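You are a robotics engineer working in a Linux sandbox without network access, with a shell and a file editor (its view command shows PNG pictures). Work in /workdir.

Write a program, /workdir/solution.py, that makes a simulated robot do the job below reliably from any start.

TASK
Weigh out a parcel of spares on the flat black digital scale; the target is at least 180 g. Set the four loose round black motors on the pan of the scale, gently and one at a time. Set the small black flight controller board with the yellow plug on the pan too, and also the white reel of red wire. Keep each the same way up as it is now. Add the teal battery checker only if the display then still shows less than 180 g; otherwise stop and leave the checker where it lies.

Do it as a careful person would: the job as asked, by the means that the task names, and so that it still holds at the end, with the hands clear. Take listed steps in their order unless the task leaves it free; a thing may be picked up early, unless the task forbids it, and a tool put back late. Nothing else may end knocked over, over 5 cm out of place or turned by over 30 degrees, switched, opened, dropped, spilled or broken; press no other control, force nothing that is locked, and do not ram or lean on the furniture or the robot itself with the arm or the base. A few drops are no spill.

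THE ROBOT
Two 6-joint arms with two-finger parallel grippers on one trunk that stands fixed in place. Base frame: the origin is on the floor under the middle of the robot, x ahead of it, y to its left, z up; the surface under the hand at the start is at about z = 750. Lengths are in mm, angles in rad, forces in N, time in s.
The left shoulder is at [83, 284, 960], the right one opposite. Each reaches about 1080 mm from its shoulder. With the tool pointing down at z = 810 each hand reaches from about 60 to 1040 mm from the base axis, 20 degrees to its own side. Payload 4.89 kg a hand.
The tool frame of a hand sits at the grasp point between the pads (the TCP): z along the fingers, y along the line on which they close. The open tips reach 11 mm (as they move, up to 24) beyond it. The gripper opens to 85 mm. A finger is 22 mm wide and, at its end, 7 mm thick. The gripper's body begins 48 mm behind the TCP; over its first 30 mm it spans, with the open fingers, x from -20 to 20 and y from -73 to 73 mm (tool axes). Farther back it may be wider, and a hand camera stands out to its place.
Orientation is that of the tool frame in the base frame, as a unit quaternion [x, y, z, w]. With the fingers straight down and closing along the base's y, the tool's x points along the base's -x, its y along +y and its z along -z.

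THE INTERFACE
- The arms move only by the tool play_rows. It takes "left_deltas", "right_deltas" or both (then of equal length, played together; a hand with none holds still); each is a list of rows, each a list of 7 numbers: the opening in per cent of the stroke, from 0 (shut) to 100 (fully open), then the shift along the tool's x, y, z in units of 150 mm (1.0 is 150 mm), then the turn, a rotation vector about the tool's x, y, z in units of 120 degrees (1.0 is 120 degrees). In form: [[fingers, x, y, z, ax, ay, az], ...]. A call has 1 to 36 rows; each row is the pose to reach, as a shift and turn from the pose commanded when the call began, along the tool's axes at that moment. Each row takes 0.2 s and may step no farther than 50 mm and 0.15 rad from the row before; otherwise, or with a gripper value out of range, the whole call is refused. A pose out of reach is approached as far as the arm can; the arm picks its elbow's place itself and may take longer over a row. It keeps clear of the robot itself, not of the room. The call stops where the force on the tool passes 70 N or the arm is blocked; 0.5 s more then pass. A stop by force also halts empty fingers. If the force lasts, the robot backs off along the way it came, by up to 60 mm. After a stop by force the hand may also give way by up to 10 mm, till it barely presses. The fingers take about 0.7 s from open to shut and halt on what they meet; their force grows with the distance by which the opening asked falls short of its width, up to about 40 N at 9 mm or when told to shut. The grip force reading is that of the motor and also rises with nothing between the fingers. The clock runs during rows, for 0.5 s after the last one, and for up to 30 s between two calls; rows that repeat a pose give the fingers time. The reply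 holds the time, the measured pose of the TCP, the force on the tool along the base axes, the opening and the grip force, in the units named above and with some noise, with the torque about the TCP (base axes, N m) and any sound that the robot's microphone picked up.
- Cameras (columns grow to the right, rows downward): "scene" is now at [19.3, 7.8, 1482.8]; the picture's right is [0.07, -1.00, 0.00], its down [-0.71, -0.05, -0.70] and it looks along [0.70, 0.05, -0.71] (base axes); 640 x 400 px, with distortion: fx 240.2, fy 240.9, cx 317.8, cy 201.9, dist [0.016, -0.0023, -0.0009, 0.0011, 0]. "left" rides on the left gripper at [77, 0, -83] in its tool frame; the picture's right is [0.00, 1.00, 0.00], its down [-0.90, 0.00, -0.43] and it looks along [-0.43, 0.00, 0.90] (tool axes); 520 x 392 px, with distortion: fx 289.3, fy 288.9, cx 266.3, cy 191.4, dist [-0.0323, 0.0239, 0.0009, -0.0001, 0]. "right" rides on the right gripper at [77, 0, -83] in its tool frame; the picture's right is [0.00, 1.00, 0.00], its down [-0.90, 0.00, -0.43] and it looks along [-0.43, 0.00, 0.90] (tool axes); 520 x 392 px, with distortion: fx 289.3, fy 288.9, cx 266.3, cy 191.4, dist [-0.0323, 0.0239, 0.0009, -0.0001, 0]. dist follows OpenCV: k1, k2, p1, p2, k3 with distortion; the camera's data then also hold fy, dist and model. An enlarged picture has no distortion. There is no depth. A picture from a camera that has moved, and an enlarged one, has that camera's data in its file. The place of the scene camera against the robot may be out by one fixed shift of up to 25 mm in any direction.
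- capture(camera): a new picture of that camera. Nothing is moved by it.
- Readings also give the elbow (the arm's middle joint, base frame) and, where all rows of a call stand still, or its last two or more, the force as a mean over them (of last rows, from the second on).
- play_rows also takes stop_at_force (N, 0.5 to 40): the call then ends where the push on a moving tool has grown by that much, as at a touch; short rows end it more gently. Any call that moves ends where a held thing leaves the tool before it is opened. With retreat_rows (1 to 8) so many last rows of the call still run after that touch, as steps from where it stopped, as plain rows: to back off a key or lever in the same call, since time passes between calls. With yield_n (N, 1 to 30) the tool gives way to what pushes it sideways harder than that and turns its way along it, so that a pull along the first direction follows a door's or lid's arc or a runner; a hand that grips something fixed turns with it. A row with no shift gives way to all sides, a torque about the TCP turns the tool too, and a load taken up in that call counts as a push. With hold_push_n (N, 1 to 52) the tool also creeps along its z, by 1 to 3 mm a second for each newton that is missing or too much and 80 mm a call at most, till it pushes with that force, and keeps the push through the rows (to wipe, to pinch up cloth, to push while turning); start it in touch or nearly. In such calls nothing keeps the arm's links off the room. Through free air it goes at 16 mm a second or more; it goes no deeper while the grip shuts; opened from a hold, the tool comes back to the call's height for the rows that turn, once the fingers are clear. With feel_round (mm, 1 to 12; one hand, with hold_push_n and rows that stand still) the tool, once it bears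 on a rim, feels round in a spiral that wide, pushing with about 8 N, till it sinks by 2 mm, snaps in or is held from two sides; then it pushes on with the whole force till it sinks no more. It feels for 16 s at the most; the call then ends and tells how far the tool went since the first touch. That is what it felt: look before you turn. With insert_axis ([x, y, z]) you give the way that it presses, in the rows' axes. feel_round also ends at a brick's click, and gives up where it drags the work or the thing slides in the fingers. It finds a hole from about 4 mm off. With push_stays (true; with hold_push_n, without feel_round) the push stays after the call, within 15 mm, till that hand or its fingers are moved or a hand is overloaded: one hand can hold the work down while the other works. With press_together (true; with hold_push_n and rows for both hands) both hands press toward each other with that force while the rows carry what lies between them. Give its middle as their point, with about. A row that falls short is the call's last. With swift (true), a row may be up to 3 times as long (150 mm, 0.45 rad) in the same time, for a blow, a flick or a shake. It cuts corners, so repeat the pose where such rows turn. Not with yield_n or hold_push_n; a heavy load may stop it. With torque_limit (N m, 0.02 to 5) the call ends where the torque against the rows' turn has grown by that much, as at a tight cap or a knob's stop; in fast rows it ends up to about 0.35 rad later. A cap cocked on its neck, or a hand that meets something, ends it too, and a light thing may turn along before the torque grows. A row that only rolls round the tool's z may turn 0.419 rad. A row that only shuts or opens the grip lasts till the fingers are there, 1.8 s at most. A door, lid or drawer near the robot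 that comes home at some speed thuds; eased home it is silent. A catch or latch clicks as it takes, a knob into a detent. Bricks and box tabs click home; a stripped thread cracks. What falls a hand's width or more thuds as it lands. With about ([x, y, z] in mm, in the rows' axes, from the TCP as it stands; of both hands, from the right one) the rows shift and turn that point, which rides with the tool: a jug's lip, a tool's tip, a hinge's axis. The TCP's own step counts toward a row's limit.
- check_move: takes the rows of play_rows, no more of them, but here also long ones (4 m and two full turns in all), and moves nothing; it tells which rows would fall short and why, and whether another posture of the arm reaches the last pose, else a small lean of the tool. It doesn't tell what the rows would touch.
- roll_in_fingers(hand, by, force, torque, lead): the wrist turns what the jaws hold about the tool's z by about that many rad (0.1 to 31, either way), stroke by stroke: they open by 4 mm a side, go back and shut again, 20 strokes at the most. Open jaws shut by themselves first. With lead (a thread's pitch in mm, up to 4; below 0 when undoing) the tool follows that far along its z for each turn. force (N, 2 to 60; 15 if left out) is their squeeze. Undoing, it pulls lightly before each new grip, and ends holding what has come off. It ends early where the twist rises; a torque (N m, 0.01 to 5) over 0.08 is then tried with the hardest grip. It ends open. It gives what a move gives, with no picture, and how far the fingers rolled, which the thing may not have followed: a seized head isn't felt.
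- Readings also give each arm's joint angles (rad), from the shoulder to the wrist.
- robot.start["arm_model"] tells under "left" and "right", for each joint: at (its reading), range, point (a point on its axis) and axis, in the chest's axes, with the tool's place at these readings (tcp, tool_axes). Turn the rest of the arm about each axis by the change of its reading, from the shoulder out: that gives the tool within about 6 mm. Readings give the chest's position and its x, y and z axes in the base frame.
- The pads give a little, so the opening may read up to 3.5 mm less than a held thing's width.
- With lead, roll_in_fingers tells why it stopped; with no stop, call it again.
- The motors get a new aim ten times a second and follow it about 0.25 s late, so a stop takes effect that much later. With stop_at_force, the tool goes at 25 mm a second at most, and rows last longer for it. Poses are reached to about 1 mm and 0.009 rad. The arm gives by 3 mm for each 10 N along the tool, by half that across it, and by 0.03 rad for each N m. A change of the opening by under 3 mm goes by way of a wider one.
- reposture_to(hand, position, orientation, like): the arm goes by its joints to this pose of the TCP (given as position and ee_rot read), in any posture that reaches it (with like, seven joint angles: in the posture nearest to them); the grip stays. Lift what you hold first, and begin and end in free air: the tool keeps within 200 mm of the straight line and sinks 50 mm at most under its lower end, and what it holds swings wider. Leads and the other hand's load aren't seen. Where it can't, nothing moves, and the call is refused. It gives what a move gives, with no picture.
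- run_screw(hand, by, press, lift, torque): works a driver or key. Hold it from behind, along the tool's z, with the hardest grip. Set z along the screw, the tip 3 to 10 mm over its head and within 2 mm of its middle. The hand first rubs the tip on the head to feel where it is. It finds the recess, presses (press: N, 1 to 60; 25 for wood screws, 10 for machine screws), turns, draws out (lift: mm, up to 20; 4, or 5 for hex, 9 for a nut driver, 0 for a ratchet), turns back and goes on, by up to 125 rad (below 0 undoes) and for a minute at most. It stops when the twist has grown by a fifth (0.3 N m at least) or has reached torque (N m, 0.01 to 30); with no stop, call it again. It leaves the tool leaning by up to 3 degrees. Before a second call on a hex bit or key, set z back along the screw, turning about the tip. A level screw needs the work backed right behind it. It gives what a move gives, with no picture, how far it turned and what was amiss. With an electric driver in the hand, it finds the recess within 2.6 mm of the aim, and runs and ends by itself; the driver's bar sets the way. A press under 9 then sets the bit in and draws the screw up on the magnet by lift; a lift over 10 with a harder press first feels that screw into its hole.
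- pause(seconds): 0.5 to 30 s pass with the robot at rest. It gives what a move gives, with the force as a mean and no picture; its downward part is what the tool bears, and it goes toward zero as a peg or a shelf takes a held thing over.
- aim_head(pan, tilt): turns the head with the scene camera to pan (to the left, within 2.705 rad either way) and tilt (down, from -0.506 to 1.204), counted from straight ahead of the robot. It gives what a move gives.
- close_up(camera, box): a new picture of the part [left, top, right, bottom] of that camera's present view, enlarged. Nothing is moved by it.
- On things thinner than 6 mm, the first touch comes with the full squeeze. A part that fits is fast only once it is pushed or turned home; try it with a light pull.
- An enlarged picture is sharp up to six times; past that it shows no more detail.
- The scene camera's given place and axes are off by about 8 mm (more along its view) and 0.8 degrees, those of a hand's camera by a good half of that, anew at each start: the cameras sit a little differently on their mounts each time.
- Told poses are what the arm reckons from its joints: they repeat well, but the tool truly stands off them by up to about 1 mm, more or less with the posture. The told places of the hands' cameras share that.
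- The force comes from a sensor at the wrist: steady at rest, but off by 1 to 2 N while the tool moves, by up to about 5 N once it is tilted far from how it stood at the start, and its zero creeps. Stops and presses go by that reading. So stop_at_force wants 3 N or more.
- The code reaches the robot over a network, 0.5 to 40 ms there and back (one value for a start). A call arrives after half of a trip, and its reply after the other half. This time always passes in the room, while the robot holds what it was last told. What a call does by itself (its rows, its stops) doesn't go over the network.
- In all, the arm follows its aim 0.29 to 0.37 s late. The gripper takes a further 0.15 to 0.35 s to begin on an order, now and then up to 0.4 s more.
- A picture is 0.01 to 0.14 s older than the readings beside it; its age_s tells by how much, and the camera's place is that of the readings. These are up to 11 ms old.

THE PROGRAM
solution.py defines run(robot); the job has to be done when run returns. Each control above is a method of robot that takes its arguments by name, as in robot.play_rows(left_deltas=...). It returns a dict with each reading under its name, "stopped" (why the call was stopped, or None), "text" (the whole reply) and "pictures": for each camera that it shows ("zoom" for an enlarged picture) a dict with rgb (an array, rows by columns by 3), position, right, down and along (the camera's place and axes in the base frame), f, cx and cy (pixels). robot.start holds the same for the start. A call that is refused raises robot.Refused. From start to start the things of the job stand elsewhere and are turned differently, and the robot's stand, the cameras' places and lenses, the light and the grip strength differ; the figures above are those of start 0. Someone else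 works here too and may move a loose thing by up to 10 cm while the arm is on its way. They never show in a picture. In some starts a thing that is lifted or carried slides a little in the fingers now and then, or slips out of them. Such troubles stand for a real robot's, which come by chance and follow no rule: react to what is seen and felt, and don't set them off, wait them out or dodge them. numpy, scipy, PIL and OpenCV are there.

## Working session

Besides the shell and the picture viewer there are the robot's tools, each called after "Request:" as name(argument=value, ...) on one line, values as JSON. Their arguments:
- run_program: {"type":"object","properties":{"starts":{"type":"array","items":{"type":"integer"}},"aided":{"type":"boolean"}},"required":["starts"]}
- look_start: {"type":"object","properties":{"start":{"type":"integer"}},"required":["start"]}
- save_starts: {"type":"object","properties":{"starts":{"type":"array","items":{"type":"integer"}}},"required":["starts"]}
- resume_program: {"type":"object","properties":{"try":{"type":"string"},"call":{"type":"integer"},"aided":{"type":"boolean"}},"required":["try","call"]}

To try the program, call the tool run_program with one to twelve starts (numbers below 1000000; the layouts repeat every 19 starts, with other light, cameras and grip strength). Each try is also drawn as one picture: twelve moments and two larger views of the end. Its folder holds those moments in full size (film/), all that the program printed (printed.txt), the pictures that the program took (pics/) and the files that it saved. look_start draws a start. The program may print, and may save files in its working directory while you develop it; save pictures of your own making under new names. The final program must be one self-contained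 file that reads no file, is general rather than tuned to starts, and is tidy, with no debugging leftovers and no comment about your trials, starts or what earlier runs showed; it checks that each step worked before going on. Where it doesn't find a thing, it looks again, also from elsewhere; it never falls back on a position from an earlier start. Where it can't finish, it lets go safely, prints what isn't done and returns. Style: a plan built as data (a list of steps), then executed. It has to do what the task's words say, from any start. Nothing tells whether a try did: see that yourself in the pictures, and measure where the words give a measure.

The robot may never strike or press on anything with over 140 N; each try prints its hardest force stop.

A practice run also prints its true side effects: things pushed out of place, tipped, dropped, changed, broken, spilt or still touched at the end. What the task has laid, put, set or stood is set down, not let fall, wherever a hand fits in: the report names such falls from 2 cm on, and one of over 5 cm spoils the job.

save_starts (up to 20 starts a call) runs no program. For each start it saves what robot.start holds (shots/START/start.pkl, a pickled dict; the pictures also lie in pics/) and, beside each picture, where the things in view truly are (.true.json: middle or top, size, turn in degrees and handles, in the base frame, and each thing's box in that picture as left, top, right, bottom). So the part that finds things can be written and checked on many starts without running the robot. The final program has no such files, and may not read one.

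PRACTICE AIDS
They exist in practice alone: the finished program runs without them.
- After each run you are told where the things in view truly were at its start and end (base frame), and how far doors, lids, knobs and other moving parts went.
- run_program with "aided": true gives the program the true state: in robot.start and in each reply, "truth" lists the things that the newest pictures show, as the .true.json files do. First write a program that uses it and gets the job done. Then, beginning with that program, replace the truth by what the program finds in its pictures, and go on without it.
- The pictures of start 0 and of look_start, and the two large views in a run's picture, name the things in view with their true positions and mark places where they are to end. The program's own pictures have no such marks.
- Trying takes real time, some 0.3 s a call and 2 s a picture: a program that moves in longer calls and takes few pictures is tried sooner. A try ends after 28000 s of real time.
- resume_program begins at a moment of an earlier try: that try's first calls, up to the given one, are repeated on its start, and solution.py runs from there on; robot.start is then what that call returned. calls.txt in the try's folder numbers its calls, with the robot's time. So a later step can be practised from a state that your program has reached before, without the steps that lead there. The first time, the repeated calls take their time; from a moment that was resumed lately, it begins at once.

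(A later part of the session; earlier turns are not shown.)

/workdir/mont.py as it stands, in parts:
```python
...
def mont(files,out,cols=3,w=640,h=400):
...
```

View /workdir/view/m.png

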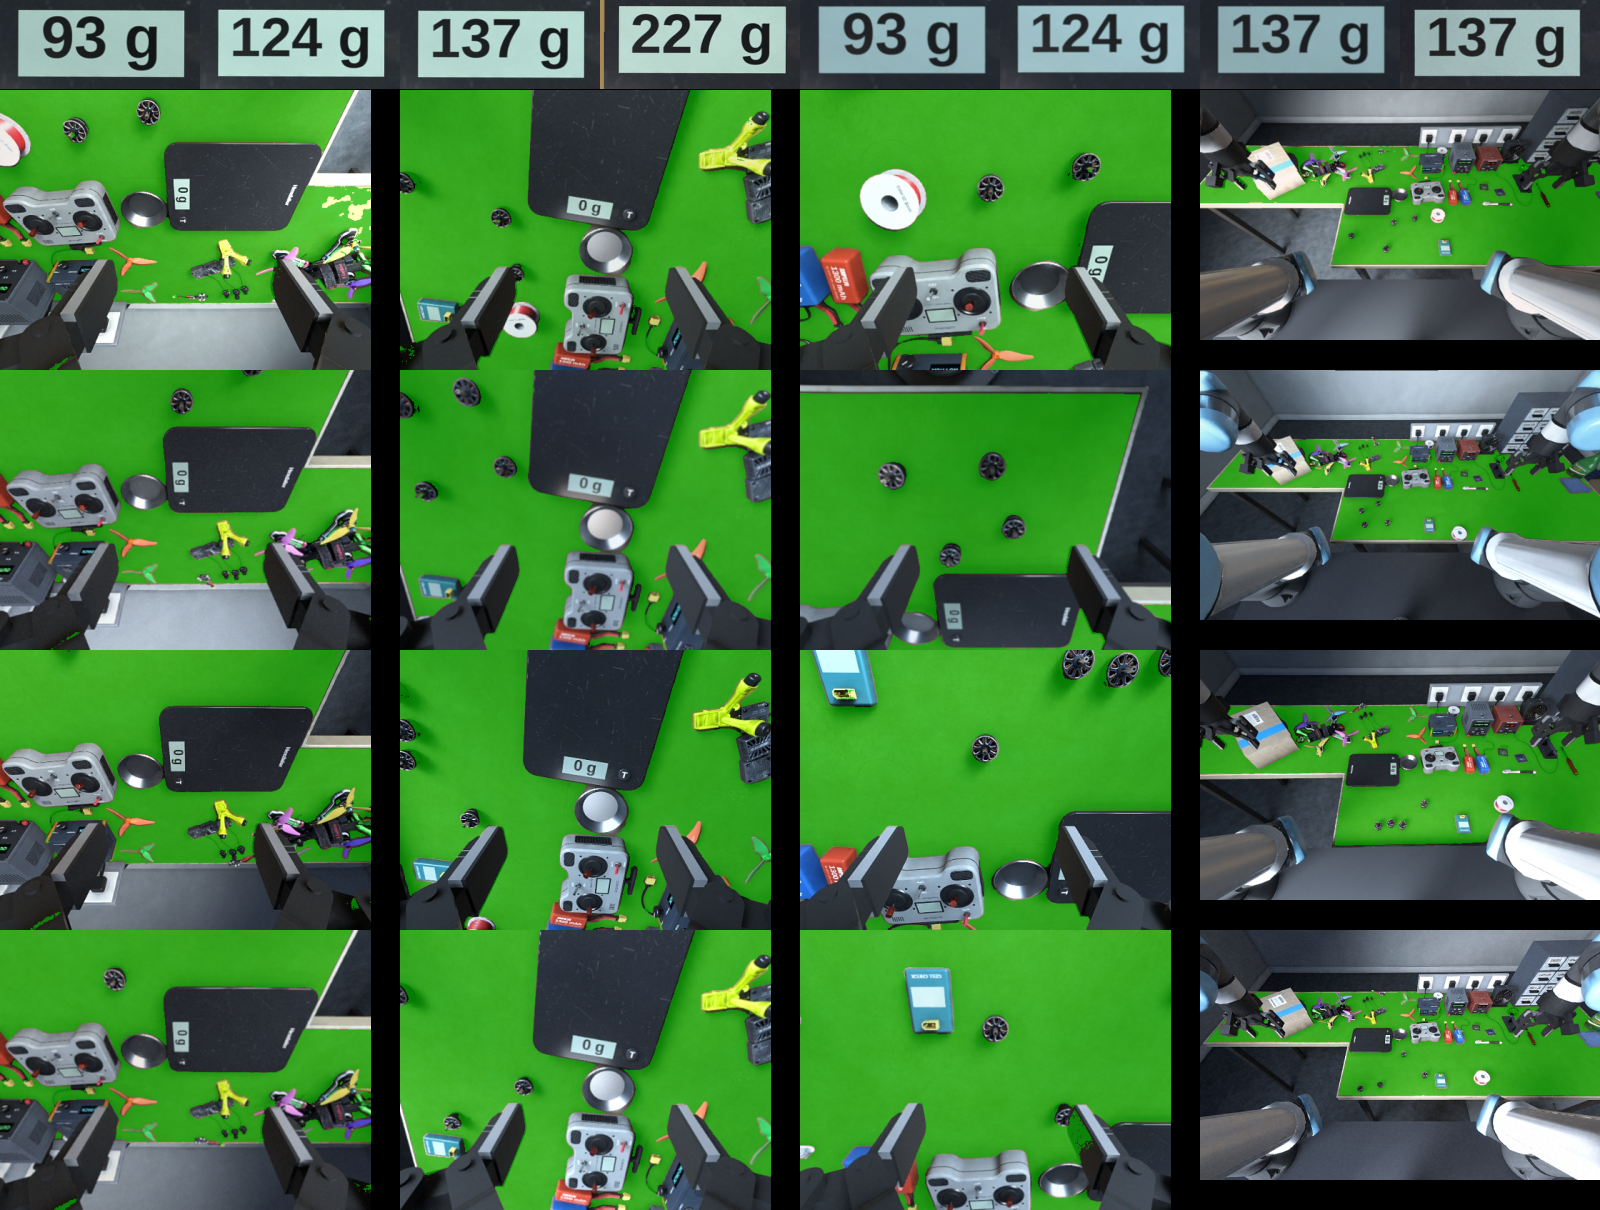

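```bash
cd /workdir && ls && ls src && cat src/a_head.py src/b_models.py src/c_vision.py
```

```text
build.sh
collect.py
common.py
explib.py
mont.py
pics
runs
shots
solution.py
src
start0
t_cal.py
t_cmp.py
t_disp.py
t_find.py
t_geo.py
view
vis.py
a_head.py
b_models.py
c_vision.py
"""Weigh out a parcel of spares: four motors, the board and the reel, and the checker only if needed.

The head camera surveys the bench, the hand cameras place each thing exactly, and the
scale's display confirms every step.  Lengths are in mm, angles in degrees.
"""
import itertools
import math
from dataclasses import dataclass, replace

import cv2
import numpy as np
from scipy import ndimage
from scipy.optimize import least_squares
from scipy.spatial.transform import Rotation

TABLE = 750.0
TARGET_GRAMS = 180


class Failed(Exception):
    """A step did not work; the message says what was seen or felt."""


def unit(angle):
    return np.array([math.cos(math.radians(angle)), math.sin(math.radians(angle))])


def turned(points, angle):
    c, s = unit(angle)
    return np.asarray(points, float) @ np.array([[c, s], [-s, c]])


def wrapped(angle, period=360):
    return (angle + period / 2) % period - period / 2


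def distance(a, b):
    return float(np.linalg.norm(np.subtract(a, b)))


# ---------------------------------------------------------------- what the things look like

def disc(radius, x=0.0, y=0.0):
    return np.array([radius * unit(a) for a in range(0, 360, 15)]) + (x, y)


def box(x0, y0, x1, y1, corner=0.0):
    ends = [(x1 - corner, y1 - corner), (x0 + corner, y1 - corner),
            (x0 + corner, y0 + corner), (x1 - corner, y0 + corner)]
    return np.array([end + corner * unit(90 * k + a) for k, end in enumerate(ends) for a in (0, 30, 60, 90)])


def strip(start, end, width):
    along = np.subtract(end, start)
    side = turned(along, 90) * width / 2 / np.linalg.norm(along)
    return np.array([start + side, end + side, end - side, start - side])


BLACK, SILVER, WHITE = (30, 32, 38), (160, 170, 182), (232, 236, 240)
RED, YELLOW, LCD, WOOD = (195, 50, 62), (205, 195, 85), (185, 212, 200), (168, 138, 88)


@dataclass(frozen=True, eq=False)
class Kind:
    """A sort of thing, drawn as convex prisms (colour, bottom, top, outline), lowest first."""
    name: str
    prisms: tuple
    face: float          # height of the face that it is recognised by
    period: float        # turn after which it looks the same again
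    pixel: float         # mm a pixel that a search for it needs
    detail: float        # size of the marks on it
    likeness: float      # least score that counts as having found it
    width: float = 0.0   # between the pads
    grips: tuple = ()    # directions of the camera side of the hand that grip it; none: any

    @property
    def radius(self):
        return max(np.linalg.norm(outline, axis=1).max() for *_, outline in self.prisms)

    @property
    def height(self):
        return max(top for _, _, top, _ in self.prisms)


def motor_window(angle, inset):
    ends = [disc(1.7 - inset, 6.9, 0), disc(1.9 - inset, 10.4, 1.1), disc(1.9 - inset, 10.4, -1.1)]
    return turned(np.vstack(ends), angle)


MOTOR = Kind("motor", (
    (BLACK, 0, 4, disc(12)), (BLACK, 4, 17, disc(13.9)),
    (SILVER, 17, 17, disc(13.6)), (BLACK, 17.5, 17.5, disc(13)),
    *((SILVER, 17.5, 17.5, motor_window(a, 0)) for a in range(0, 360, 40)),
    *(((42, 32, 30), 17.5, 17.5, motor_window(a, 0.7)) for a in range(0, 360, 40)),
    ((95, 88, 80), 17.5, 32, disc(2.3))),
    face=17.5, period=40, pixel=1.1, detail=2.5, likeness=0.5, width=28)
BOARD = Kind("flight controller board", (
    ((52, 56, 62), 1, 4, turned(box(-15.7, -15.7, 15.7, 15.7, 2.5), 45)),
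    (BLACK, 1, 4, box(15, -4.5, 22, 4.5)),
    (BLACK, 2, 5, strip((27, -3), (45, -7.5), 4)), (BLACK, 2, 4, strip((45, -7.5), (75, -10.5), 4)),
    (BLACK, 2, 4, strip((66, -6), (75, -7), 4)),
    (RED, 2, 5, strip((27, 1.5), (48, -3), 4.5)), (RED, 2, 4, strip((48, -3), (67, -5.5), 4)),
    (YELLOW, 0, 5, strip((74.5, -9), (89, -11), 11)),
    ((140, 165, 195), 2, 7, box(21, -4.5, 27, 4.5)),
    *(((190, 200, 195), 3, 6, turned(box(-3, -3, 3, 3), 45) + (x, y)) for x in (-6, 6) for y in (-15, 15))),
    face=5, period=360, pixel=2.5, detail=6, likeness=0.6, width=33, grips=(45, 135, 225, 315))
REEL = Kind("wire reel", (
    (WHITE, 0, 2, disc(30)), (RED, 2, 26, disc(25)), (WHITE, 26, 28, disc(30)),
    ((90, 92, 100), 28, 28, disc(8.7))),
    face=28, period=0, pixel=3, detail=20, likeness=0.65, width=60)
CHECKER = Kind("battery checker", (
    ((52, 140, 155), 0, 14, box(-33, -22, 33, 22, 3)), (LCD, 14, 14, box(-16, -17, 4.5, 17)),
    ((140, 185, 198), 14, 14, box(-27, -15, -24, 15)),
    (YELLOW, 14, 23, box(17, -8, 25, 8)), ((110, 100, 45), 23, 23, box(18.5, -6, 23.5, 6))),
    face=14, period=360, pixel=3, detail=15, likeness=0.6, width=44, grips=(0, 180))
SCALE = Kind("scale", (
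    ((52, 54, 62), 0, 18, box(-84, -109, 84, 109, 17)), (LCD, 18, 18, box(-30, -98.5, 30, -73.5)),
    ((150, 152, 158), 18, 18, box(-21, 87, 21, 93)), ((140, 142, 148), 18, 18, disc(4, 55, -86))),
    face=18, period=360, pixel=5, detail=30, likeness=0.6)
PAN = (-73, -52, 73, 88)
DISPLAY = (-30, -98.5, 30, -73.5)


@dataclass(frozen=True, eq=False)
class Thing:
    kind: Kind
    xy: np.ndarray
    yaw: float = 0.0
    base: float = TABLE
    score: float = 1.0

    def to_world(self, points):
        return self.xy + turned(points, self.yaw)

    def to_local(self, points):
        return turned(np.subtract(points, self.xy), -self.yaw)


# ---------------------------------------------------------------- seeing

class Picture:
    """A picture and its camera; `error` is the camera's own shift (mm) and turn (rad) on its mount."""

    def __init__(self, data, error=np.zeros(6)):
        told = np.array([data["right"], data["down"], data["along"]], float).T
        self.rgb = np.ascontiguousarray(data["rgb"])
        self.position = np.array(data["position"], float) + told @ error[:3]
        self.axes = told @ Rotation.from_rotvec(error[3:]).as_matrix()
        self.focal = np.array([data["f"], data.get("fy", data["f"])])
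        self.centre = np.array([data["cx"], data["cy"]])
        self.dist = data.get("dist", np.zeros(5))
        self.size = np.array(self.rgb.shape[1::-1])

    def pixels(self, xy, z):
        xy = np.asarray(xy, float)
        local = (np.concatenate([xy, np.broadcast_to(z, xy.shape[:-1])[..., None]], -1) - self.position) @ self.axes
        x, y = (np.clip(local[..., k] / np.maximum(local[..., 2], 1), -2, 2) for k in (0, 1))
        k1, k2, p1, p2, k3 = self.dist
        r2 = x * x + y * y
        radial = 1 + r2 * (k1 + r2 * (k2 + r2 * k3))
        bent = [x * radial + 2 * p1 * x * y + p2 * (r2 + 2 * x * x), y * radial + p1 * (r2 + 2 * y * y) + 2 * p2 * x * y]
        return np.stack(bent, -1) * self.focal + self.centre

    def box_round(self, xy, z):
        """The part of the picture that holds these points, or None where it shows none of it."""
        uv = self.pixels(xy, z)
        low, high = np.maximum(uv.min(0), 0).astype(int), np.minimum(uv.max(0), self.size).astype(int)
        return [*low.tolist(), *high.tolist()] if (high - low).min() > 12 else None


def grid(centre, half, pixel, yaw=0.0):
    """Places of the cells of a square map; columns run along its x, rows along its y."""
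    steps = np.arange(-round(half / pixel), round(half / pixel) + 1) * pixel
    return centre + turned(np.stack(np.meshgrid(steps, steps), -1), yaw)


def top_view(pictures, cells, z):
    """The plane at height z as the pictures (taken from one place) show it, and which cells they cover."""
    pixel = distance(cells[0, 0], cells[0, 1])
    total, weights = np.zeros((*cells.shape[:2], 3), np.float32), np.zeros(cells.shape[:2], np.float32)
    for picture in pictures:
        uv = picture.pixels(cells, z).astype(np.float32)
        weight = np.clip(np.minimum(uv, picture.size - 1 - uv).min(-1), 0, 30) * (picture.focal[0] / 300) ** 4
        if weight.any():
            shrink = picture.focal[0] * pixel / distance((*cells[weight > 0].mean(0), z), picture.position)
            source = cv2.GaussianBlur(picture.rgb, (0, 0), 0.35 * shrink) if shrink > 1.3 else picture.rgb
            total += weight[..., None] * cv2.remap(source, uv[..., 0], uv[..., 1], cv2.INTER_LINEAR)
            weights += weight
    seen = weights > 0
    total[seen] /= weights[seen][:, None]
    total[~seen] = WOOD
    return total, seen


def features(colours, detail):
    """Local contrast and two tints for each cell: what is left of a view under any light and shade."""
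    red, green, blue = np.moveaxis(colours.astype(np.float32), -1, 0)
    total = red + green + blue + 60
    light = np.log(total)
    return np.dstack([light - cv2.GaussianBlur(light, (0, 0), detail),
                      2.5 * (red - blue) / total, 3 * (red + blue - 2 * green) / total])


def drawing(thing, eye, pixel, ground):
    """The thing as a top view at the height of its face would show it: colours, mask, cell of its origin."""
    kind, fine = thing.kind, math.ceil(pixel / thing.kind.detail * 16)
    face = thing.base + kind.face

    def seen_at(outline, z):
        return ((thing.to_world(outline) - eye[:2]) * (eye[2] - face) / (eye[2] - thing.base - z)
                + eye[:2] - thing.xy) / pixel

    hulls = [np.vstack([seen_at(outline, bottom), seen_at(outline, top)]) for _, bottom, top, outline in kind.prisms]
    corner = np.floor(np.vstack(hulls).min(0) - 5).astype(int)
    size = np.ceil(np.vstack(hulls).max(0) + 6).astype(int) - corner
    canvas = np.full((size[1] * fine, size[0] * fine, 4), (*ground, 0), np.uint8)
    for (colour, *_), hull in zip(kind.prisms, hulls):
        points = np.round(((hull - corner + 0.5) * fine - 0.5) * 8).astype(np.int32)
        cv2.fillConvexPoly(canvas, cv2.convexHull(points), (*colour, 255), cv2.LINE_8, 3)
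    canvas = cv2.resize(canvas, tuple(size), interpolation=cv2.INTER_AREA).astype(np.float32)
    return cv2.GaussianBlur(canvas[..., :3], (0, 0), 0.7), (canvas[..., 3] > 127).astype(np.uint8), -corner


def grown(mask, cells):
    return cv2.dilate(mask, cv2.getStructuringElement(cv2.MORPH_ELLIPSE, (2 * cells + 1,) * 2))


def correlation(view, template, mask):
    scores = cv2.matchTemplate(view, template, cv2.TM_CCOEFF_NORMED, mask=mask)
    return np.where((scores > 0) & (scores <= 1), scores, 0)


def refine(pictures, guess):
    """The best fit near a guess, scored both by its outline against the ground and by its own marks."""
    kind, eye = guess.kind, pictures[0].position
    pixel, slack = kind.pixel / 3, 9
    step = math.degrees(1.5 * pixel / kind.radius)
    cells = grid(guess.xy, 1.15 * kind.radius + 1.3 * kind.height + (slack + 8) * pixel, pixel)
    colours, seen = top_view(pictures, cells, guess.base + kind.face)
    view = features(colours, kind.detail / pixel)

    def fit(yaw):
        trial = replace(guess, yaw=yaw, score=0.0)
        _, mask, origin = drawing(trial, eye, pixel, WOOD)
        (left, top), (rows, columns) = len(cells) // 2 - origin, mask.shape
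        if min(left, top) < slack or max(left + columns, top + rows) + slack > len(cells):
            return trial
        under = np.s_[top:top + rows, left:left + columns]
        if seen[under][mask > 0].mean() < 0.9:
            return trial
        ground = np.median(colours[under][grown(mask, 5) > grown(mask, 3)], axis=0)
        template = features(drawing(trial, eye, pixel, ground)[0], kind.detail / pixel)
        window = view[top - slack:top + rows + slack, left - slack:left + columns + slack]
        scores = correlation(window, template, grown(mask, 5)) * correlation(window, template, 1 - grown(1 - mask, 2))
        _, score, _, at = cv2.minMaxLoc(scores)
        return replace(trial, xy=guess.xy + (np.array(at) - slack) * pixel, score=math.sqrt(score))

    best = fit(guess.yaw)
    for turn in (4 * step, 4 * step, 2 * step, step) if kind.period else ():
        best = max(best, fit(best.yaw - turn), fit(best.yaw + turn), key=lambda thing: thing.score)
    return best


def search(pictures, kind, centre, half, base=TABLE, tries=4):
    """Fits of a kind that stand on the level `base` within a square, best first."""
    cells = grid(centre, half + 1.2 * kind.radius, kind.pixel)
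    colours, seen = top_view(pictures, cells, base + kind.face)
    view = features(colours, kind.detail / kind.pixel)
    ground = WOOD if base < TABLE + 5 else SCALE.prisms[0][0]
    yaws = np.arange(0, kind.period or 1, min(10.0, math.degrees(5 * kind.pixel / kind.radius)))
    fits = []
    for yaw in yaws:
        colours, mask, (x, y) = drawing(Thing(kind, np.array(centre), yaw, base), pictures[0].position, kind.pixel, ground)
        padded = cv2.copyMakeBorder(view, y, len(mask) - 1 - y, x, len(mask[0]) - 1 - x, cv2.BORDER_REPLICATE)
        fits.append(correlation(padded, features(colours, kind.detail / kind.pixel), grown(mask, 2)))
    scores, best_yaw = np.max(fits, axis=0), yaws[np.argmax(fits, axis=0)]
    scores[~seen | (np.abs(cells - centre).max(-1) > half)] = 0
    found = []
    for _ in range(tries):
        at = np.unravel_index(scores.argmax(), scores.shape)
        if scores[at] < 0.25:
            break
        found.append(refine(pictures, Thing(kind, cells[at], best_yaw[at], base)))
        COARSE[id(found[-1])]=scores[at]
        scores[np.linalg.norm(cells - cells[at], axis=-1) < 20] = 0
    return sorted(found, key=lambda thing: -thing.score)
COARSE={}
```

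```bash
cd /workdir && cat collect.py && cat t_cal.py && cat common.py && cat mont.py
```

```text
import math, pickle
import cv2
import numpy as np
from scipy.spatial.transform import Rotation

TABLE = 750.0
DOWN = np.diag([-1.0, 1.0, -1.0])
PARK = {"left": (400, 450, 1020), "right": (400, -450, 1020)}

def project(p,P):
    P=np.asarray(P,float); d=P-np.asarray(p['position'])
    z=d@np.asarray(p['along']); x=d@np.asarray(p['right'])/z; y=d@np.asarray(p['down'])/z
    k=p.get('dist')
    if k is not None:
        k1,k2,p1,p2,k3=k; r2=x*x+y*y; s=1+k1*r2+k2*r2*r2+k3*r2**3
        x,y=x*s+2*p1*x*y+p2*(r2+2*x*x), y*s+p1*(r2+2*y*y)+2*p2*x*y
    return np.stack([p['f']*x+p['cx'],p.get('fy',p['f'])*y+p['cy']],-1)

def axes(pose):
    return Rotation.from_euler("z", pose[3], degrees=True).as_matrix() @ DOWN @ Rotation.from_euler("y", pose[4], degrees=True).as_matrix()

def tip_reach(w):
    return 24 - 57.15 * (1 - math.sqrt(1 - ((w / 2 - 6.2) / 57.15) ** 2))

def unit(a): return np.array([math.cos(math.radians(a)), math.sin(math.radians(a))])

TRUTH={}; DATA=[]
def note(r):
    for t in r.get('truth') or []:
        n=t['name']
        if n=='spare motor':
            for k in [k for k in TRUTH if k[0]==n and np.linalg.norm(np.array(k[1])-t['centre'])<15]: del TRUTH[k]
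            TRUTH[n,tuple(t['centre'])]=t
        else: TRUTH[n,0]=t
    return r
def get(n): return [t for k,t in TRUTH.items() if k[0]==n]

class Arm:
    def __init__(s, robot, side):
        s.robot, s.side, s.reply = robot, side, robot.start
        s.pose = np.array([*s.read("position"), 0.0, 0.0]); s.opening = 85.0
    def read(s, n): return np.array(s.reply[f"{s.side}_{n}"])
    def rows(s, poses):
        R = axes(s.pose)
        return [[s.opening / 0.85, *(R.T @ (q[:3] - s.pose[:3]) / 150), *(Rotation.from_matrix(R.T @ axes(q)).as_rotvec(degrees=True) / 120)] for q in poses]
    def can(s, *poses):
        way=[];a=s.pose
        for b in poses:
            n=max(1,math.ceil(abs(b[3]-a[3])/60)); way+=[a+(np.array(b)-a)*(k+1)/n for k in range(n)]; a=np.array(b,float)
        r=s.robot.check_move(**{s.side+"_deltas":[[float(v) for v in q] for q in s.rows(way)]})
        return 'short' not in r['text']
    def go(s, goal, speed=200, **kw):
        goal=np.array(goal,float); d=goal-s.pose
        n=max(1,math.ceil(max(np.linalg.norm(d[:3])/(speed*.2),np.linalg.norm(d[3:])/8)))
        if 'stop_at_force' in kw: f=np.arange(1,n+1)/n
        else:
            v=np.convolve(np.ones(n),np.ones(3)); f=np.append(np.cumsum(v)/v.sum(),1)
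        way=[s.pose+d*t for t in f]
        for i in range(0,len(way),36):
            part=way[i:i+36]
            s.reply=note(s.robot.play_rows(**{s.side+"_deltas":[[float(v) for v in q] for q in s.rows(part)]},**kw))
            if s.reply['stopped']:
                t=(s.read('position')-s.pose[:3])@d[:3]/max(1e-6,d[:3]@d[:3]); s.pose=s.pose+t*d; break
            s.pose=part[-1]
        st=s.reply['stopped']
        print(s.side,np.round(goal,1),s.read('position'),'TOUCH' if st and 'as much as was asked' in st else st,s.reply['clock'],s.read('contact_force'),s.read('gripper_width'),s.read('grasp_force'),[ (k,v) for k,v in s.reply.items() if 'sound' in k or 'hear' in k])
        return not st
    def z(s,z,**kw):
        g=s.pose.copy(); g[2]=z; return s.go(g,**kw)
    def grip(s,w):
        s.opening=w; s.go(s.pose)
    def snap(s,tag):
        r=note(s.robot.capture(camera=s.side)); p=r['pictures'][s.side]
        DATA.append((tag,s.side,p,s.read('position'),s.read('ee_rot'),r.get('truth'))); return p

def zoom(robot,cam,pic,pts,tag):
    uv=project(pic,pts); H,W=pic['rgb'].shape[:2]
    box=[int(max(0,uv[:,0].min())),int(max(0,uv[:,1].min())),int(min(W,uv[:,0].max())),int(min(H,uv[:,1].max()))]
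    r=note(robot.close_up(camera=cam,box=box)); DATA.append((tag,cam,r['pictures']['zoom'],None,None,r.get('truth')))

def run(robot):
    try: job(robot)
    finally: pickle.dump((DATA,TRUTH0),open('data.pkl','wb'))
TRUTH0={}
def job(robot):
    note(robot.start)
    L,R=Arm(robot,'left'),Arm(robot,'right')
    for a in (L,R): a.go([*PARK[a.side],0,0])
    note(robot.aim_head(pan=0,tilt=0.98))
    sp=note(robot.capture(camera='scene'))['pictures']['scene']; DATA.append(('scene','scene',sp,None,None,None))
    for x0,x1 in ((150,450),(450,750),(750,1080)):
        for y0,y1 in ((-580,-80),(-80,420)):
            zoom(robot,'scene',sp,[[x,y,z] for x in (x0,x1) for y in (y0,y1) for z in (750,780)],'tile')
    TRUTH0.update(TRUTH)
    pan=np.array(get('digital scale pan')[0]['top'])
    for a in (R,L):
        for roll,tilt,h in ((-80,0,200),(0,-20,260),(80,0,200),(0,15,170)):
            q=np.array([0,0,0,roll,tilt],float); A=axes(q)
            look=A@np.array([-.3,0,.954]); c=pan+[0,-90,0]-look*(h+80)
            q[:3]=c-A@np.array([77,0,-83]); a.go(q); a.snap('calib')
        if a is R: a.go([*PARK[a.side],0,0])
    def check(a,tag):
        a.go([pan[0]+10,pan[1]-30,940,0,0]); p=a.snap('pan')
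        zoom(robot,a.side,p,[pan+[i*40,-104+j*25,0] for i in (-1,1) for j in (-1,1)],'display')
    def put(a,q,dz,w):
        z=a.pose[2]
        if not a.go([q[0],q[1],z,q[2],a.pose[4]],speed=150): a.snap('lost'); return
        a.z(768+dz+10); a.z(768+dz-6,speed=4,stop_at_force=3); a.grip(w); a.z(880)
    mots=[np.array(t['centre']) for t in get('spare motor')]
    print(mots)
    for i,m in enumerate(mots):
        L.go([m[0]+20,m[1],900,0,0]); L.snap('motor')
        near=min(get('spare motor'),key=lambda t:np.linalg.norm(t['centre']-m)); m=np.array(near['centre'])
        o=[k for k in mots if np.linalg.norm(k-m)>15]+[np.array([pan[0]-85,m[1],0])]; o=min(o,key=lambda k:np.linalg.norm(k[:2]-m[:2]))
        roll=(math.degrees(math.atan2(*(o-m)[1::-1]))+90)%180-90
        L.opening=45; L.go([m[0],m[1],820,roll,0]); L.snap('motor low')
        if not L.z(778,speed=25,stop_at_force=6): L.z(880); continue
        L.grip(0); L.z(835)
        if i==0: L.snap('held')
        put(L,[pan[0]+51-34*i,pan[1]+53,0],28,37)
        L.z(880)
        if i in (2,3): L.opening=85; check(L,'m')
    bt=get('flight controller board')[0]; c=np.array(bt['centre'][:2])+12*unit(bt['yaw']+45)
    L.opening=85
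    L.go([min(c[0]+20,860),c[1],900,0,0]); p=L.snap('board')
    bt=get('flight controller board')[0]; c=np.array(bt['centre'][:2])+12*unit(bt['yaw']+45); lead=bt['yaw']-135
    def bp(xy,z,roll,tilt):
        q=np.array([*xy,z,roll,tilt],float); A=axes(q)
        q[:3]-=A@np.array([-11 if tilt else 0,0,tip_reach(33)])+ (A[:,0]*[1,1,0]*3 if tilt else 0)
        return q
    best=None
    for tilt in (0,15,25,35,42):
        for roll in sorted([(bt['yaw']%90)+90*k for k in range(-3,3)],key=abs):
            if tilt and (abs(roll)<100 or abs(roll)>215): continue
            if not tilt and abs(roll)>100: continue
            q=bp(c,750,roll,tilt); far=q+[12,-4,0,0,0]
            mid=np.array([700,c[1],920,roll,tilt])
            if L.can(mid,far+[0,0,80,0,0],far): best=q; break
        if best is not None: break
    print('board grip',best)
    if best is not None:
        L.opening=46; L.go([700,c[1],920,best[3],best[4]]); L.go(best+[0,0,50,0,0]); L.snap('board low')
        L.z(best[2]+10); L.z(best[2]-5,speed=5,stop_at_force=3); L.z(L.pose[2]+2.5); dz=L.pose[2]-750
        L.grip(0); L.snap('board held'); L.z(L.pose[2]+70)
        opts=[(r,ld) for ld in (0,180) for r in [best[3]+ld-lead+360*k for k in range(-2,3)] if -150<r<120]
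        r,ld=min(opts,key=lambda o:(unit(o[0]+180)[1]<0)*1000*(best[4]>0)+abs(o[0]))
        q=bp(pan[:2]+[-48 if ld==0 else 48,8],750,r,best[4])
        put(L,[q[0],q[1],r],dz,42); L.z(900); L.opening=85; check(L,'b')
    else: ld=0
    L.go([*PARK['left'],0,0])
    m=get('wire reel')[0]['centre']
    R.go([m[0]+20,m[1],900,0,0]); R.snap('reel'); m=get('wire reel')[0]['centre']
    R.opening=78; R.go([m[0],m[1],812,0,0]); R.snap('reel low')
    if R.z(771,speed=25,stop_at_force=6):
        R.grip(0); R.z(830); put(R,[pan[0]+(40 if ld==0 else -40),pan[1]-36,90],21,70)
    R.z(900); R.opening=85; check(R,'r')
    R.go([pan[0]-220,pan[1]-355,900,0,0]); R.snap('checker')
    R.go([*PARK['right'],0,0])
    zoom(robot,'scene',sp,[pan+[i*100,-18+j*130,0] for i in (-1,1) for j in (-1,1)],'end')
from common import *
import sys,glob,time,itertools
from scipy.spatial.transform import Rotation
from scipy.optimize import least_squares
def rays(p,uv):
    K=np.array([[p['f'],0,p['cx']],[0,p.get('fy',p['f']),p['cy']],[0,0,1]])
    xy=cv2.undistortPoints(np.asarray(uv,float).reshape(-1,1,2),K,np.array(p.get('dist',np.zeros(5)),float)).reshape(-1,2)
    return np.c_[xy,np.ones(len(xy))]
def frame(p): return np.array([p['right'],p['down'],p['along']]).T
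def calib(pics,c):
    sift=cv2.SIFT_create(contrastThreshold=0.015); F=[]
    res=.8; H=220
    for p in pics:
        im=ortho(p,c[0]-H,c[0]+H,c[1]-H,c[1]+H,760,res)
        k,d=sift.detectAndCompute(cv2.cvtColor(im,cv2.COLOR_RGB2GRAY),None)
        q=np.array([a.pt for a in k]); P=np.c_[c[0]+H-q[:,1]*res,c[1]+H-q[:,0]*res,np.full(len(q),760)]
        F.append((P,rays(p,project(p,P)),d))
    M=[]
    for i,j in itertools.combinations(range(len(pics)),2):
        for a,b in cv2.BFMatcher().knnMatch(F[i][2],F[j][2],k=2):
            if a.distance<.8*b.distance and np.linalg.norm(F[i][0][a.queryIdx]-F[j][0][a.trainIdx])<35:
                M.append((i,j,*F[i][1][a.queryIdx],*F[j][1][a.trainIdx]))
    M=np.array(M); I,J=M[:,0].astype(int),M[:,1].astype(int)
    A=np.array([frame(p) for p in pics]); O=np.array([p['position'] for p in pics])
    def geo(x):
        B=A@Rotation.from_rotvec(x[3:]/500).as_matrix(); o=O+A@x[:3]
        a=np.einsum('nij,nj->ni',B[I],M[:,2:5]); b=np.einsum('nij,nj->ni',B[J],M[:,5:8])
        n=np.cross(a,b); nn=np.linalg.norm(n,axis=1); d=o[J]-o[I]
        t=(np.cross(d,b)*n).sum(1)/nn**2
        return (d*n).sum(1)/nn,o[I]+a*t[:,None]
    x=np.zeros(6)
    for s in (3,.4): x=least_squares(lambda x:np.r_[geo(x)[0],x*.02],x,loss='cauchy',f_scale=s).x
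    r,P=geo(x); ok=abs(r)<.8
    h,e=np.histogram(P[ok,2],np.arange(740.5,800,1))
    print(len(M),ok.sum(),np.round(x,1),'med',np.round(np.median(abs(r)),2),' '.join(f'{int(a+.5)}:{b}' for a,b in zip(e,h) if b>ok.sum()*.03))
    return x
def fix(p,x):
    A=frame(p); B=A@Rotation.from_rotvec(x[3:]/500).as_matrix()
    return {**p,'position':p['position']+A@x[:3],'right':B[:,0],'down':B[:,1],'along':B[:,2]}
if __name__=='__main__':
  for f in sorted(glob.glob('runs/005*/data.pkl')):
    D,T=pickle.load(open(f,'rb')); pan=np.array(T['digital scale pan',0]['top'])
    X={}
    for side in ('left','right'):
        X[side]=calib([d[2] for d in D if d[0]=='calib' and d[1]==side],pan+[0,-90,0])
    pickle.dump(X,open(f.replace('data','cal'),'wb'))
  from mont import mont
  mont([d[2]['rgb'][:,:,::-1] for d in D if d[0] in('tile',)]+[d[2]['rgb'][:,:,::-1] for d in D if d[0] in('calib',)][4:]+[d[2]['rgb'][:,:,::-1] for d in D if d[0] in('pan','display')][2:4],'view/m.png',4,440,300)
import pickle,cv2,numpy as np,json
def project(p,P):
    P=np.asarray(P,float); d=P-np.asarray(p['position'])
    z=d@np.asarray(p['along']); x=d@np.asarray(p['right'])/z; y=d@np.asarray(p['down'])/z
    k=p.get('dist')
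    if k is not None:
        k1,k2,p1,p2,k3=k; r2=x*x+y*y; s=1+k1*r2+k2*r2*r2+k3*r2**3
        x,y=x*s+2*p1*x*y+p2*(r2+2*x*x), y*s+p1*(r2+2*y*y)+2*p2*x*y
    return np.stack([p['f']*x+p['cx'],p.get('fy',p['f'])*y+p['cy']],-1)
def ortho(p,x0,x1,y0,y1,z,res):
    xs=np.arange(x1,x0,-res); ys=np.arange(y1,y0,-res)
    X,Y=np.meshgrid(xs,ys,indexing='ij')
    uv=project(p,np.stack([X,Y,np.full_like(X,z)],-1)).astype(np.float32)
    return cv2.remap(p['rgb'],uv[...,0],uv[...,1],cv2.INTER_CUBIC)
def loadpic(path):
    p=json.load(open(path[:-4]+'.json'))
    for k in ('position','right','down','along'): p[k]=np.array(p[k])
    p['rgb']=cv2.imread(path)[:,:,::-1].copy()
    return p
import sys,cv2,numpy as np,glob
def mont(files,out,cols=3,w=640,h=400):
    ims=[]
    for f in files:
        im=cv2.imread(f) if isinstance(f,str) else f
        s=min(w/im.shape[1],h/im.shape[0]); im=cv2.resize(im,None,fx=s,fy=s,interpolation=cv2.INTER_AREA if s<1 else cv2.INTER_CUBIC)
        c=np.zeros((h,w,3),np.uint8); c[:im.shape[0],:im.shape[1]]=im[:h,:w]
        if isinstance(f,str): cv2.putText(c,'/'.join(f.split('/')[-3::2])[:-4],(4,14),0,.45,(0,255,255),1)
        ims.append(c)
    while len(ims)%cols: ims.append(np.zeros((h,w,3),np.uint8))
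    cv2.imwrite(out,np.vstack([np.hstack(ims[i:i+cols]) for i in range(0,len(ims),cols)]))
if __name__=='__main__':
    cols,w,h=map(int,sys.argv[1].split(','))
    mont(sys.argv[2:],'view/m.png',cols,w,h)
```

```bash
cd /workdir && cat t_find.py t_disp.py && cat build.sh && ls runs runs/005_start1 && python3 mont.py 2,800,500 shots/0/pics/000_scene.png shots/3/pics/000_scene.png shots/7/pics/000_scene.png shots/13/pics/000_scene.png; ls shots/0 shots/0/pics
```

```text
from vis import *
import pickle,glob,time,sys
def f(ts,truth):
    return ' | '.join('%.2f/%.2f %s'%(t.score,COARSE[id(t)],'*%.1f'%min(distance(t.xy,q) for q in truth) if min(distance(t.xy,q) for q in truth)<45 else '(%.0f,%.0f)'%tuple(t.xy)) for t in ts)
for fn in sorted(glob.glob('runs/005*/data.pkl')):
    D,T=pickle.load(open(fn,'rb')); X=pickle.load(open(fn.replace('data','cal'),'rb')); print(fn)
    for k in X: X[k]=X[k]/[1,1,1,500,500,500]
    pan=np.array(T['digital scale pan',0]['top'][:2]); b=T['flight controller board',0]
    truth={SCALE:[pan+[0,-18]],MOTOR:[t['centre'][:2] for k,t in T.items() if k[0]=='spare motor'],BOARD:[b['centre'][:2]+12.4*unit(b['yaw']+29)],REEL:[T['wire reel',0]['centre'][:2]],CHECKER:[pan+[-240,-355]]}
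    truth[BOARD].append(truth[BOARD][0]+[50,10])
    tiles=[Picture(d[2]) for d in D if d[0] in('tile','scene')]
    for k in truth:
        t=time.time(); r=search(tiles,k,np.array([620,-80]),480,tries=25 if k is MOTOR else 4); print(' ',k.name[:5],'%.1fs'%(time.time()-t),f(r[:6 if k is MOTOR else 2],truth[k]))
    for tag,k in (('motor',MOTOR),('motor low',MOTOR),('board',BOARD),('board low',BOARD),('reel',REEL),('reel low',REEL),('checker',CHECKER),('pan',SCALE)):
        out=[]
        for d in D:
            if d[0]==tag:
                r=search([Picture(d[2],X[d[1]])],k,np.array(d[3][:2]),15 if 'low' in tag else 110,tries=1 if 'low' in tag else 3); out.append(f(r[:1],truth[k]))
        print('   ',tag,' || '.join(out))
from vis import *
import pickle,glob
from mont import mont
ims=[];ws=[]
def bare(rgb):
    red,green,blue=np.moveaxis(cv2.GaussianBlur(rgb,(0,0),1.0).astype(np.float32),-1,0)
    total=red+green+blue+20
    warm,green_=(red-blue)/total,(2*green-red-blue)/total
    likely=(warm>.05)&(warm<.3)&(green_>-.03)&(green_<.13)
    a,b=np.median(warm[likely]),np.median(green_[likely])
    print('%.3f %.3f'%(a,b),end=' | ')
    return (warm>.55*a)&(warm<a+.09)&(abs(green_-b)<.055)
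for fn in sorted(glob.glob('runs/005*/data.pkl')):
    D,T=pickle.load(open(fn,'rb')); X=pickle.load(open(fn.replace('data','cal'),'rb'))
    for k in X: X[k]=X[k]/[1,1,1,500,500,500]
    pan=np.array(T['digital scale pan',0]['top'][:2])
    for d in D:
        if d[0]=='display':
            v,_=top_view([Picture(d[2],X[d[1]])],grid(pan+[0,-104],36,.2),768); ims.append(v[::-1][100:260,:,::-1].astype(np.uint8))
    for d in ([d for d in D if d[0]=='calib'][i] for i in (1,4)):
        m=bare(d[2]['rgb']); im=d[2]['rgb'][:,:,::-1].copy(); im[m]=im[m]//3+np.array([0,120,0],np.uint8); ws.append(im)
    for d in [d for d in D if d[0]=='motor'][:1]+[d for d in D if d[0]=='scene']:
        m=bare(d[2]['rgb']); im=d[2]['rgb'][:,:,::-1].copy(); im[m]=im[m]//3+np.array([0,120,0],np.uint8); ws.append(im)
mont(ims[:8],'view/a.png',8,200,90); mont(ws,'view/b.png',4,400,280)
cv2.imwrite('view/m.png',np.vstack([cv2.imread('view/a.png'),cv2.imread('view/b.png')]))
cat src/*.py > solution.py
runs:
002_start0
003_start0
004_start0
005_start1
005_start13
005_start15
005_start3
006_start15

runs/005_start1:
cal.pkl
calls.txt
data.pkl
film
film.png
pics
printed.txt
solution.py
shots/0:
pics
start.pkl

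shots/0/pics:
000_left.json
000_left.png
000_left.true.json
000_right.json
000_right.png
000_right.true.json
000_scene.json
000_scene.png
000_scene.true.json
```

View /workdir/runs/005_start1/film.png

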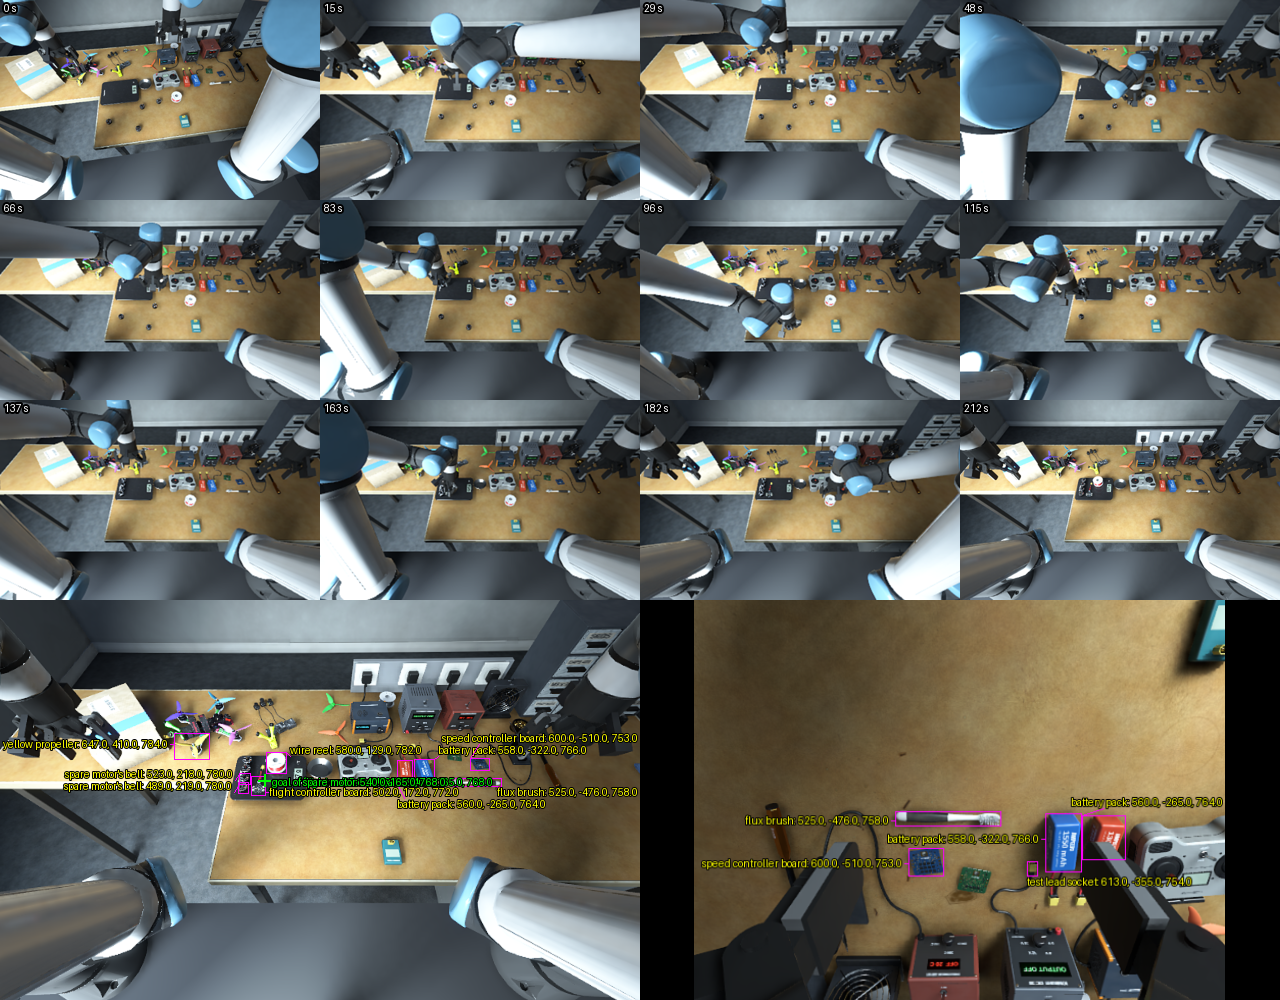

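```bash
cd /workdir && cat > t_show.py <<'E'
import pickle,sys,glob
from mont import mont
ims=[]
for s in sys.argv[1].split(','):
    D,T=pickle.load(open(f'runs/005_start{s}/data.pkl','rb'))
    for tag in sys.argv[2].split(','):
        ds=[d for d in D if d[0]==tag]
        ims+=[d[2]['rgb'][:,:,::-1] for d in (ds if tag=='tile' else ds[-1:])]
mont(ims,'view/m.png',int(sys.argv[3]),int(sys.argv[4]),int(sys.argv[5]))
E
python3 t_show.py 1,3,13,15 'board,board low,pan,motor low' 4 440 330
```

```text
(no output)
```

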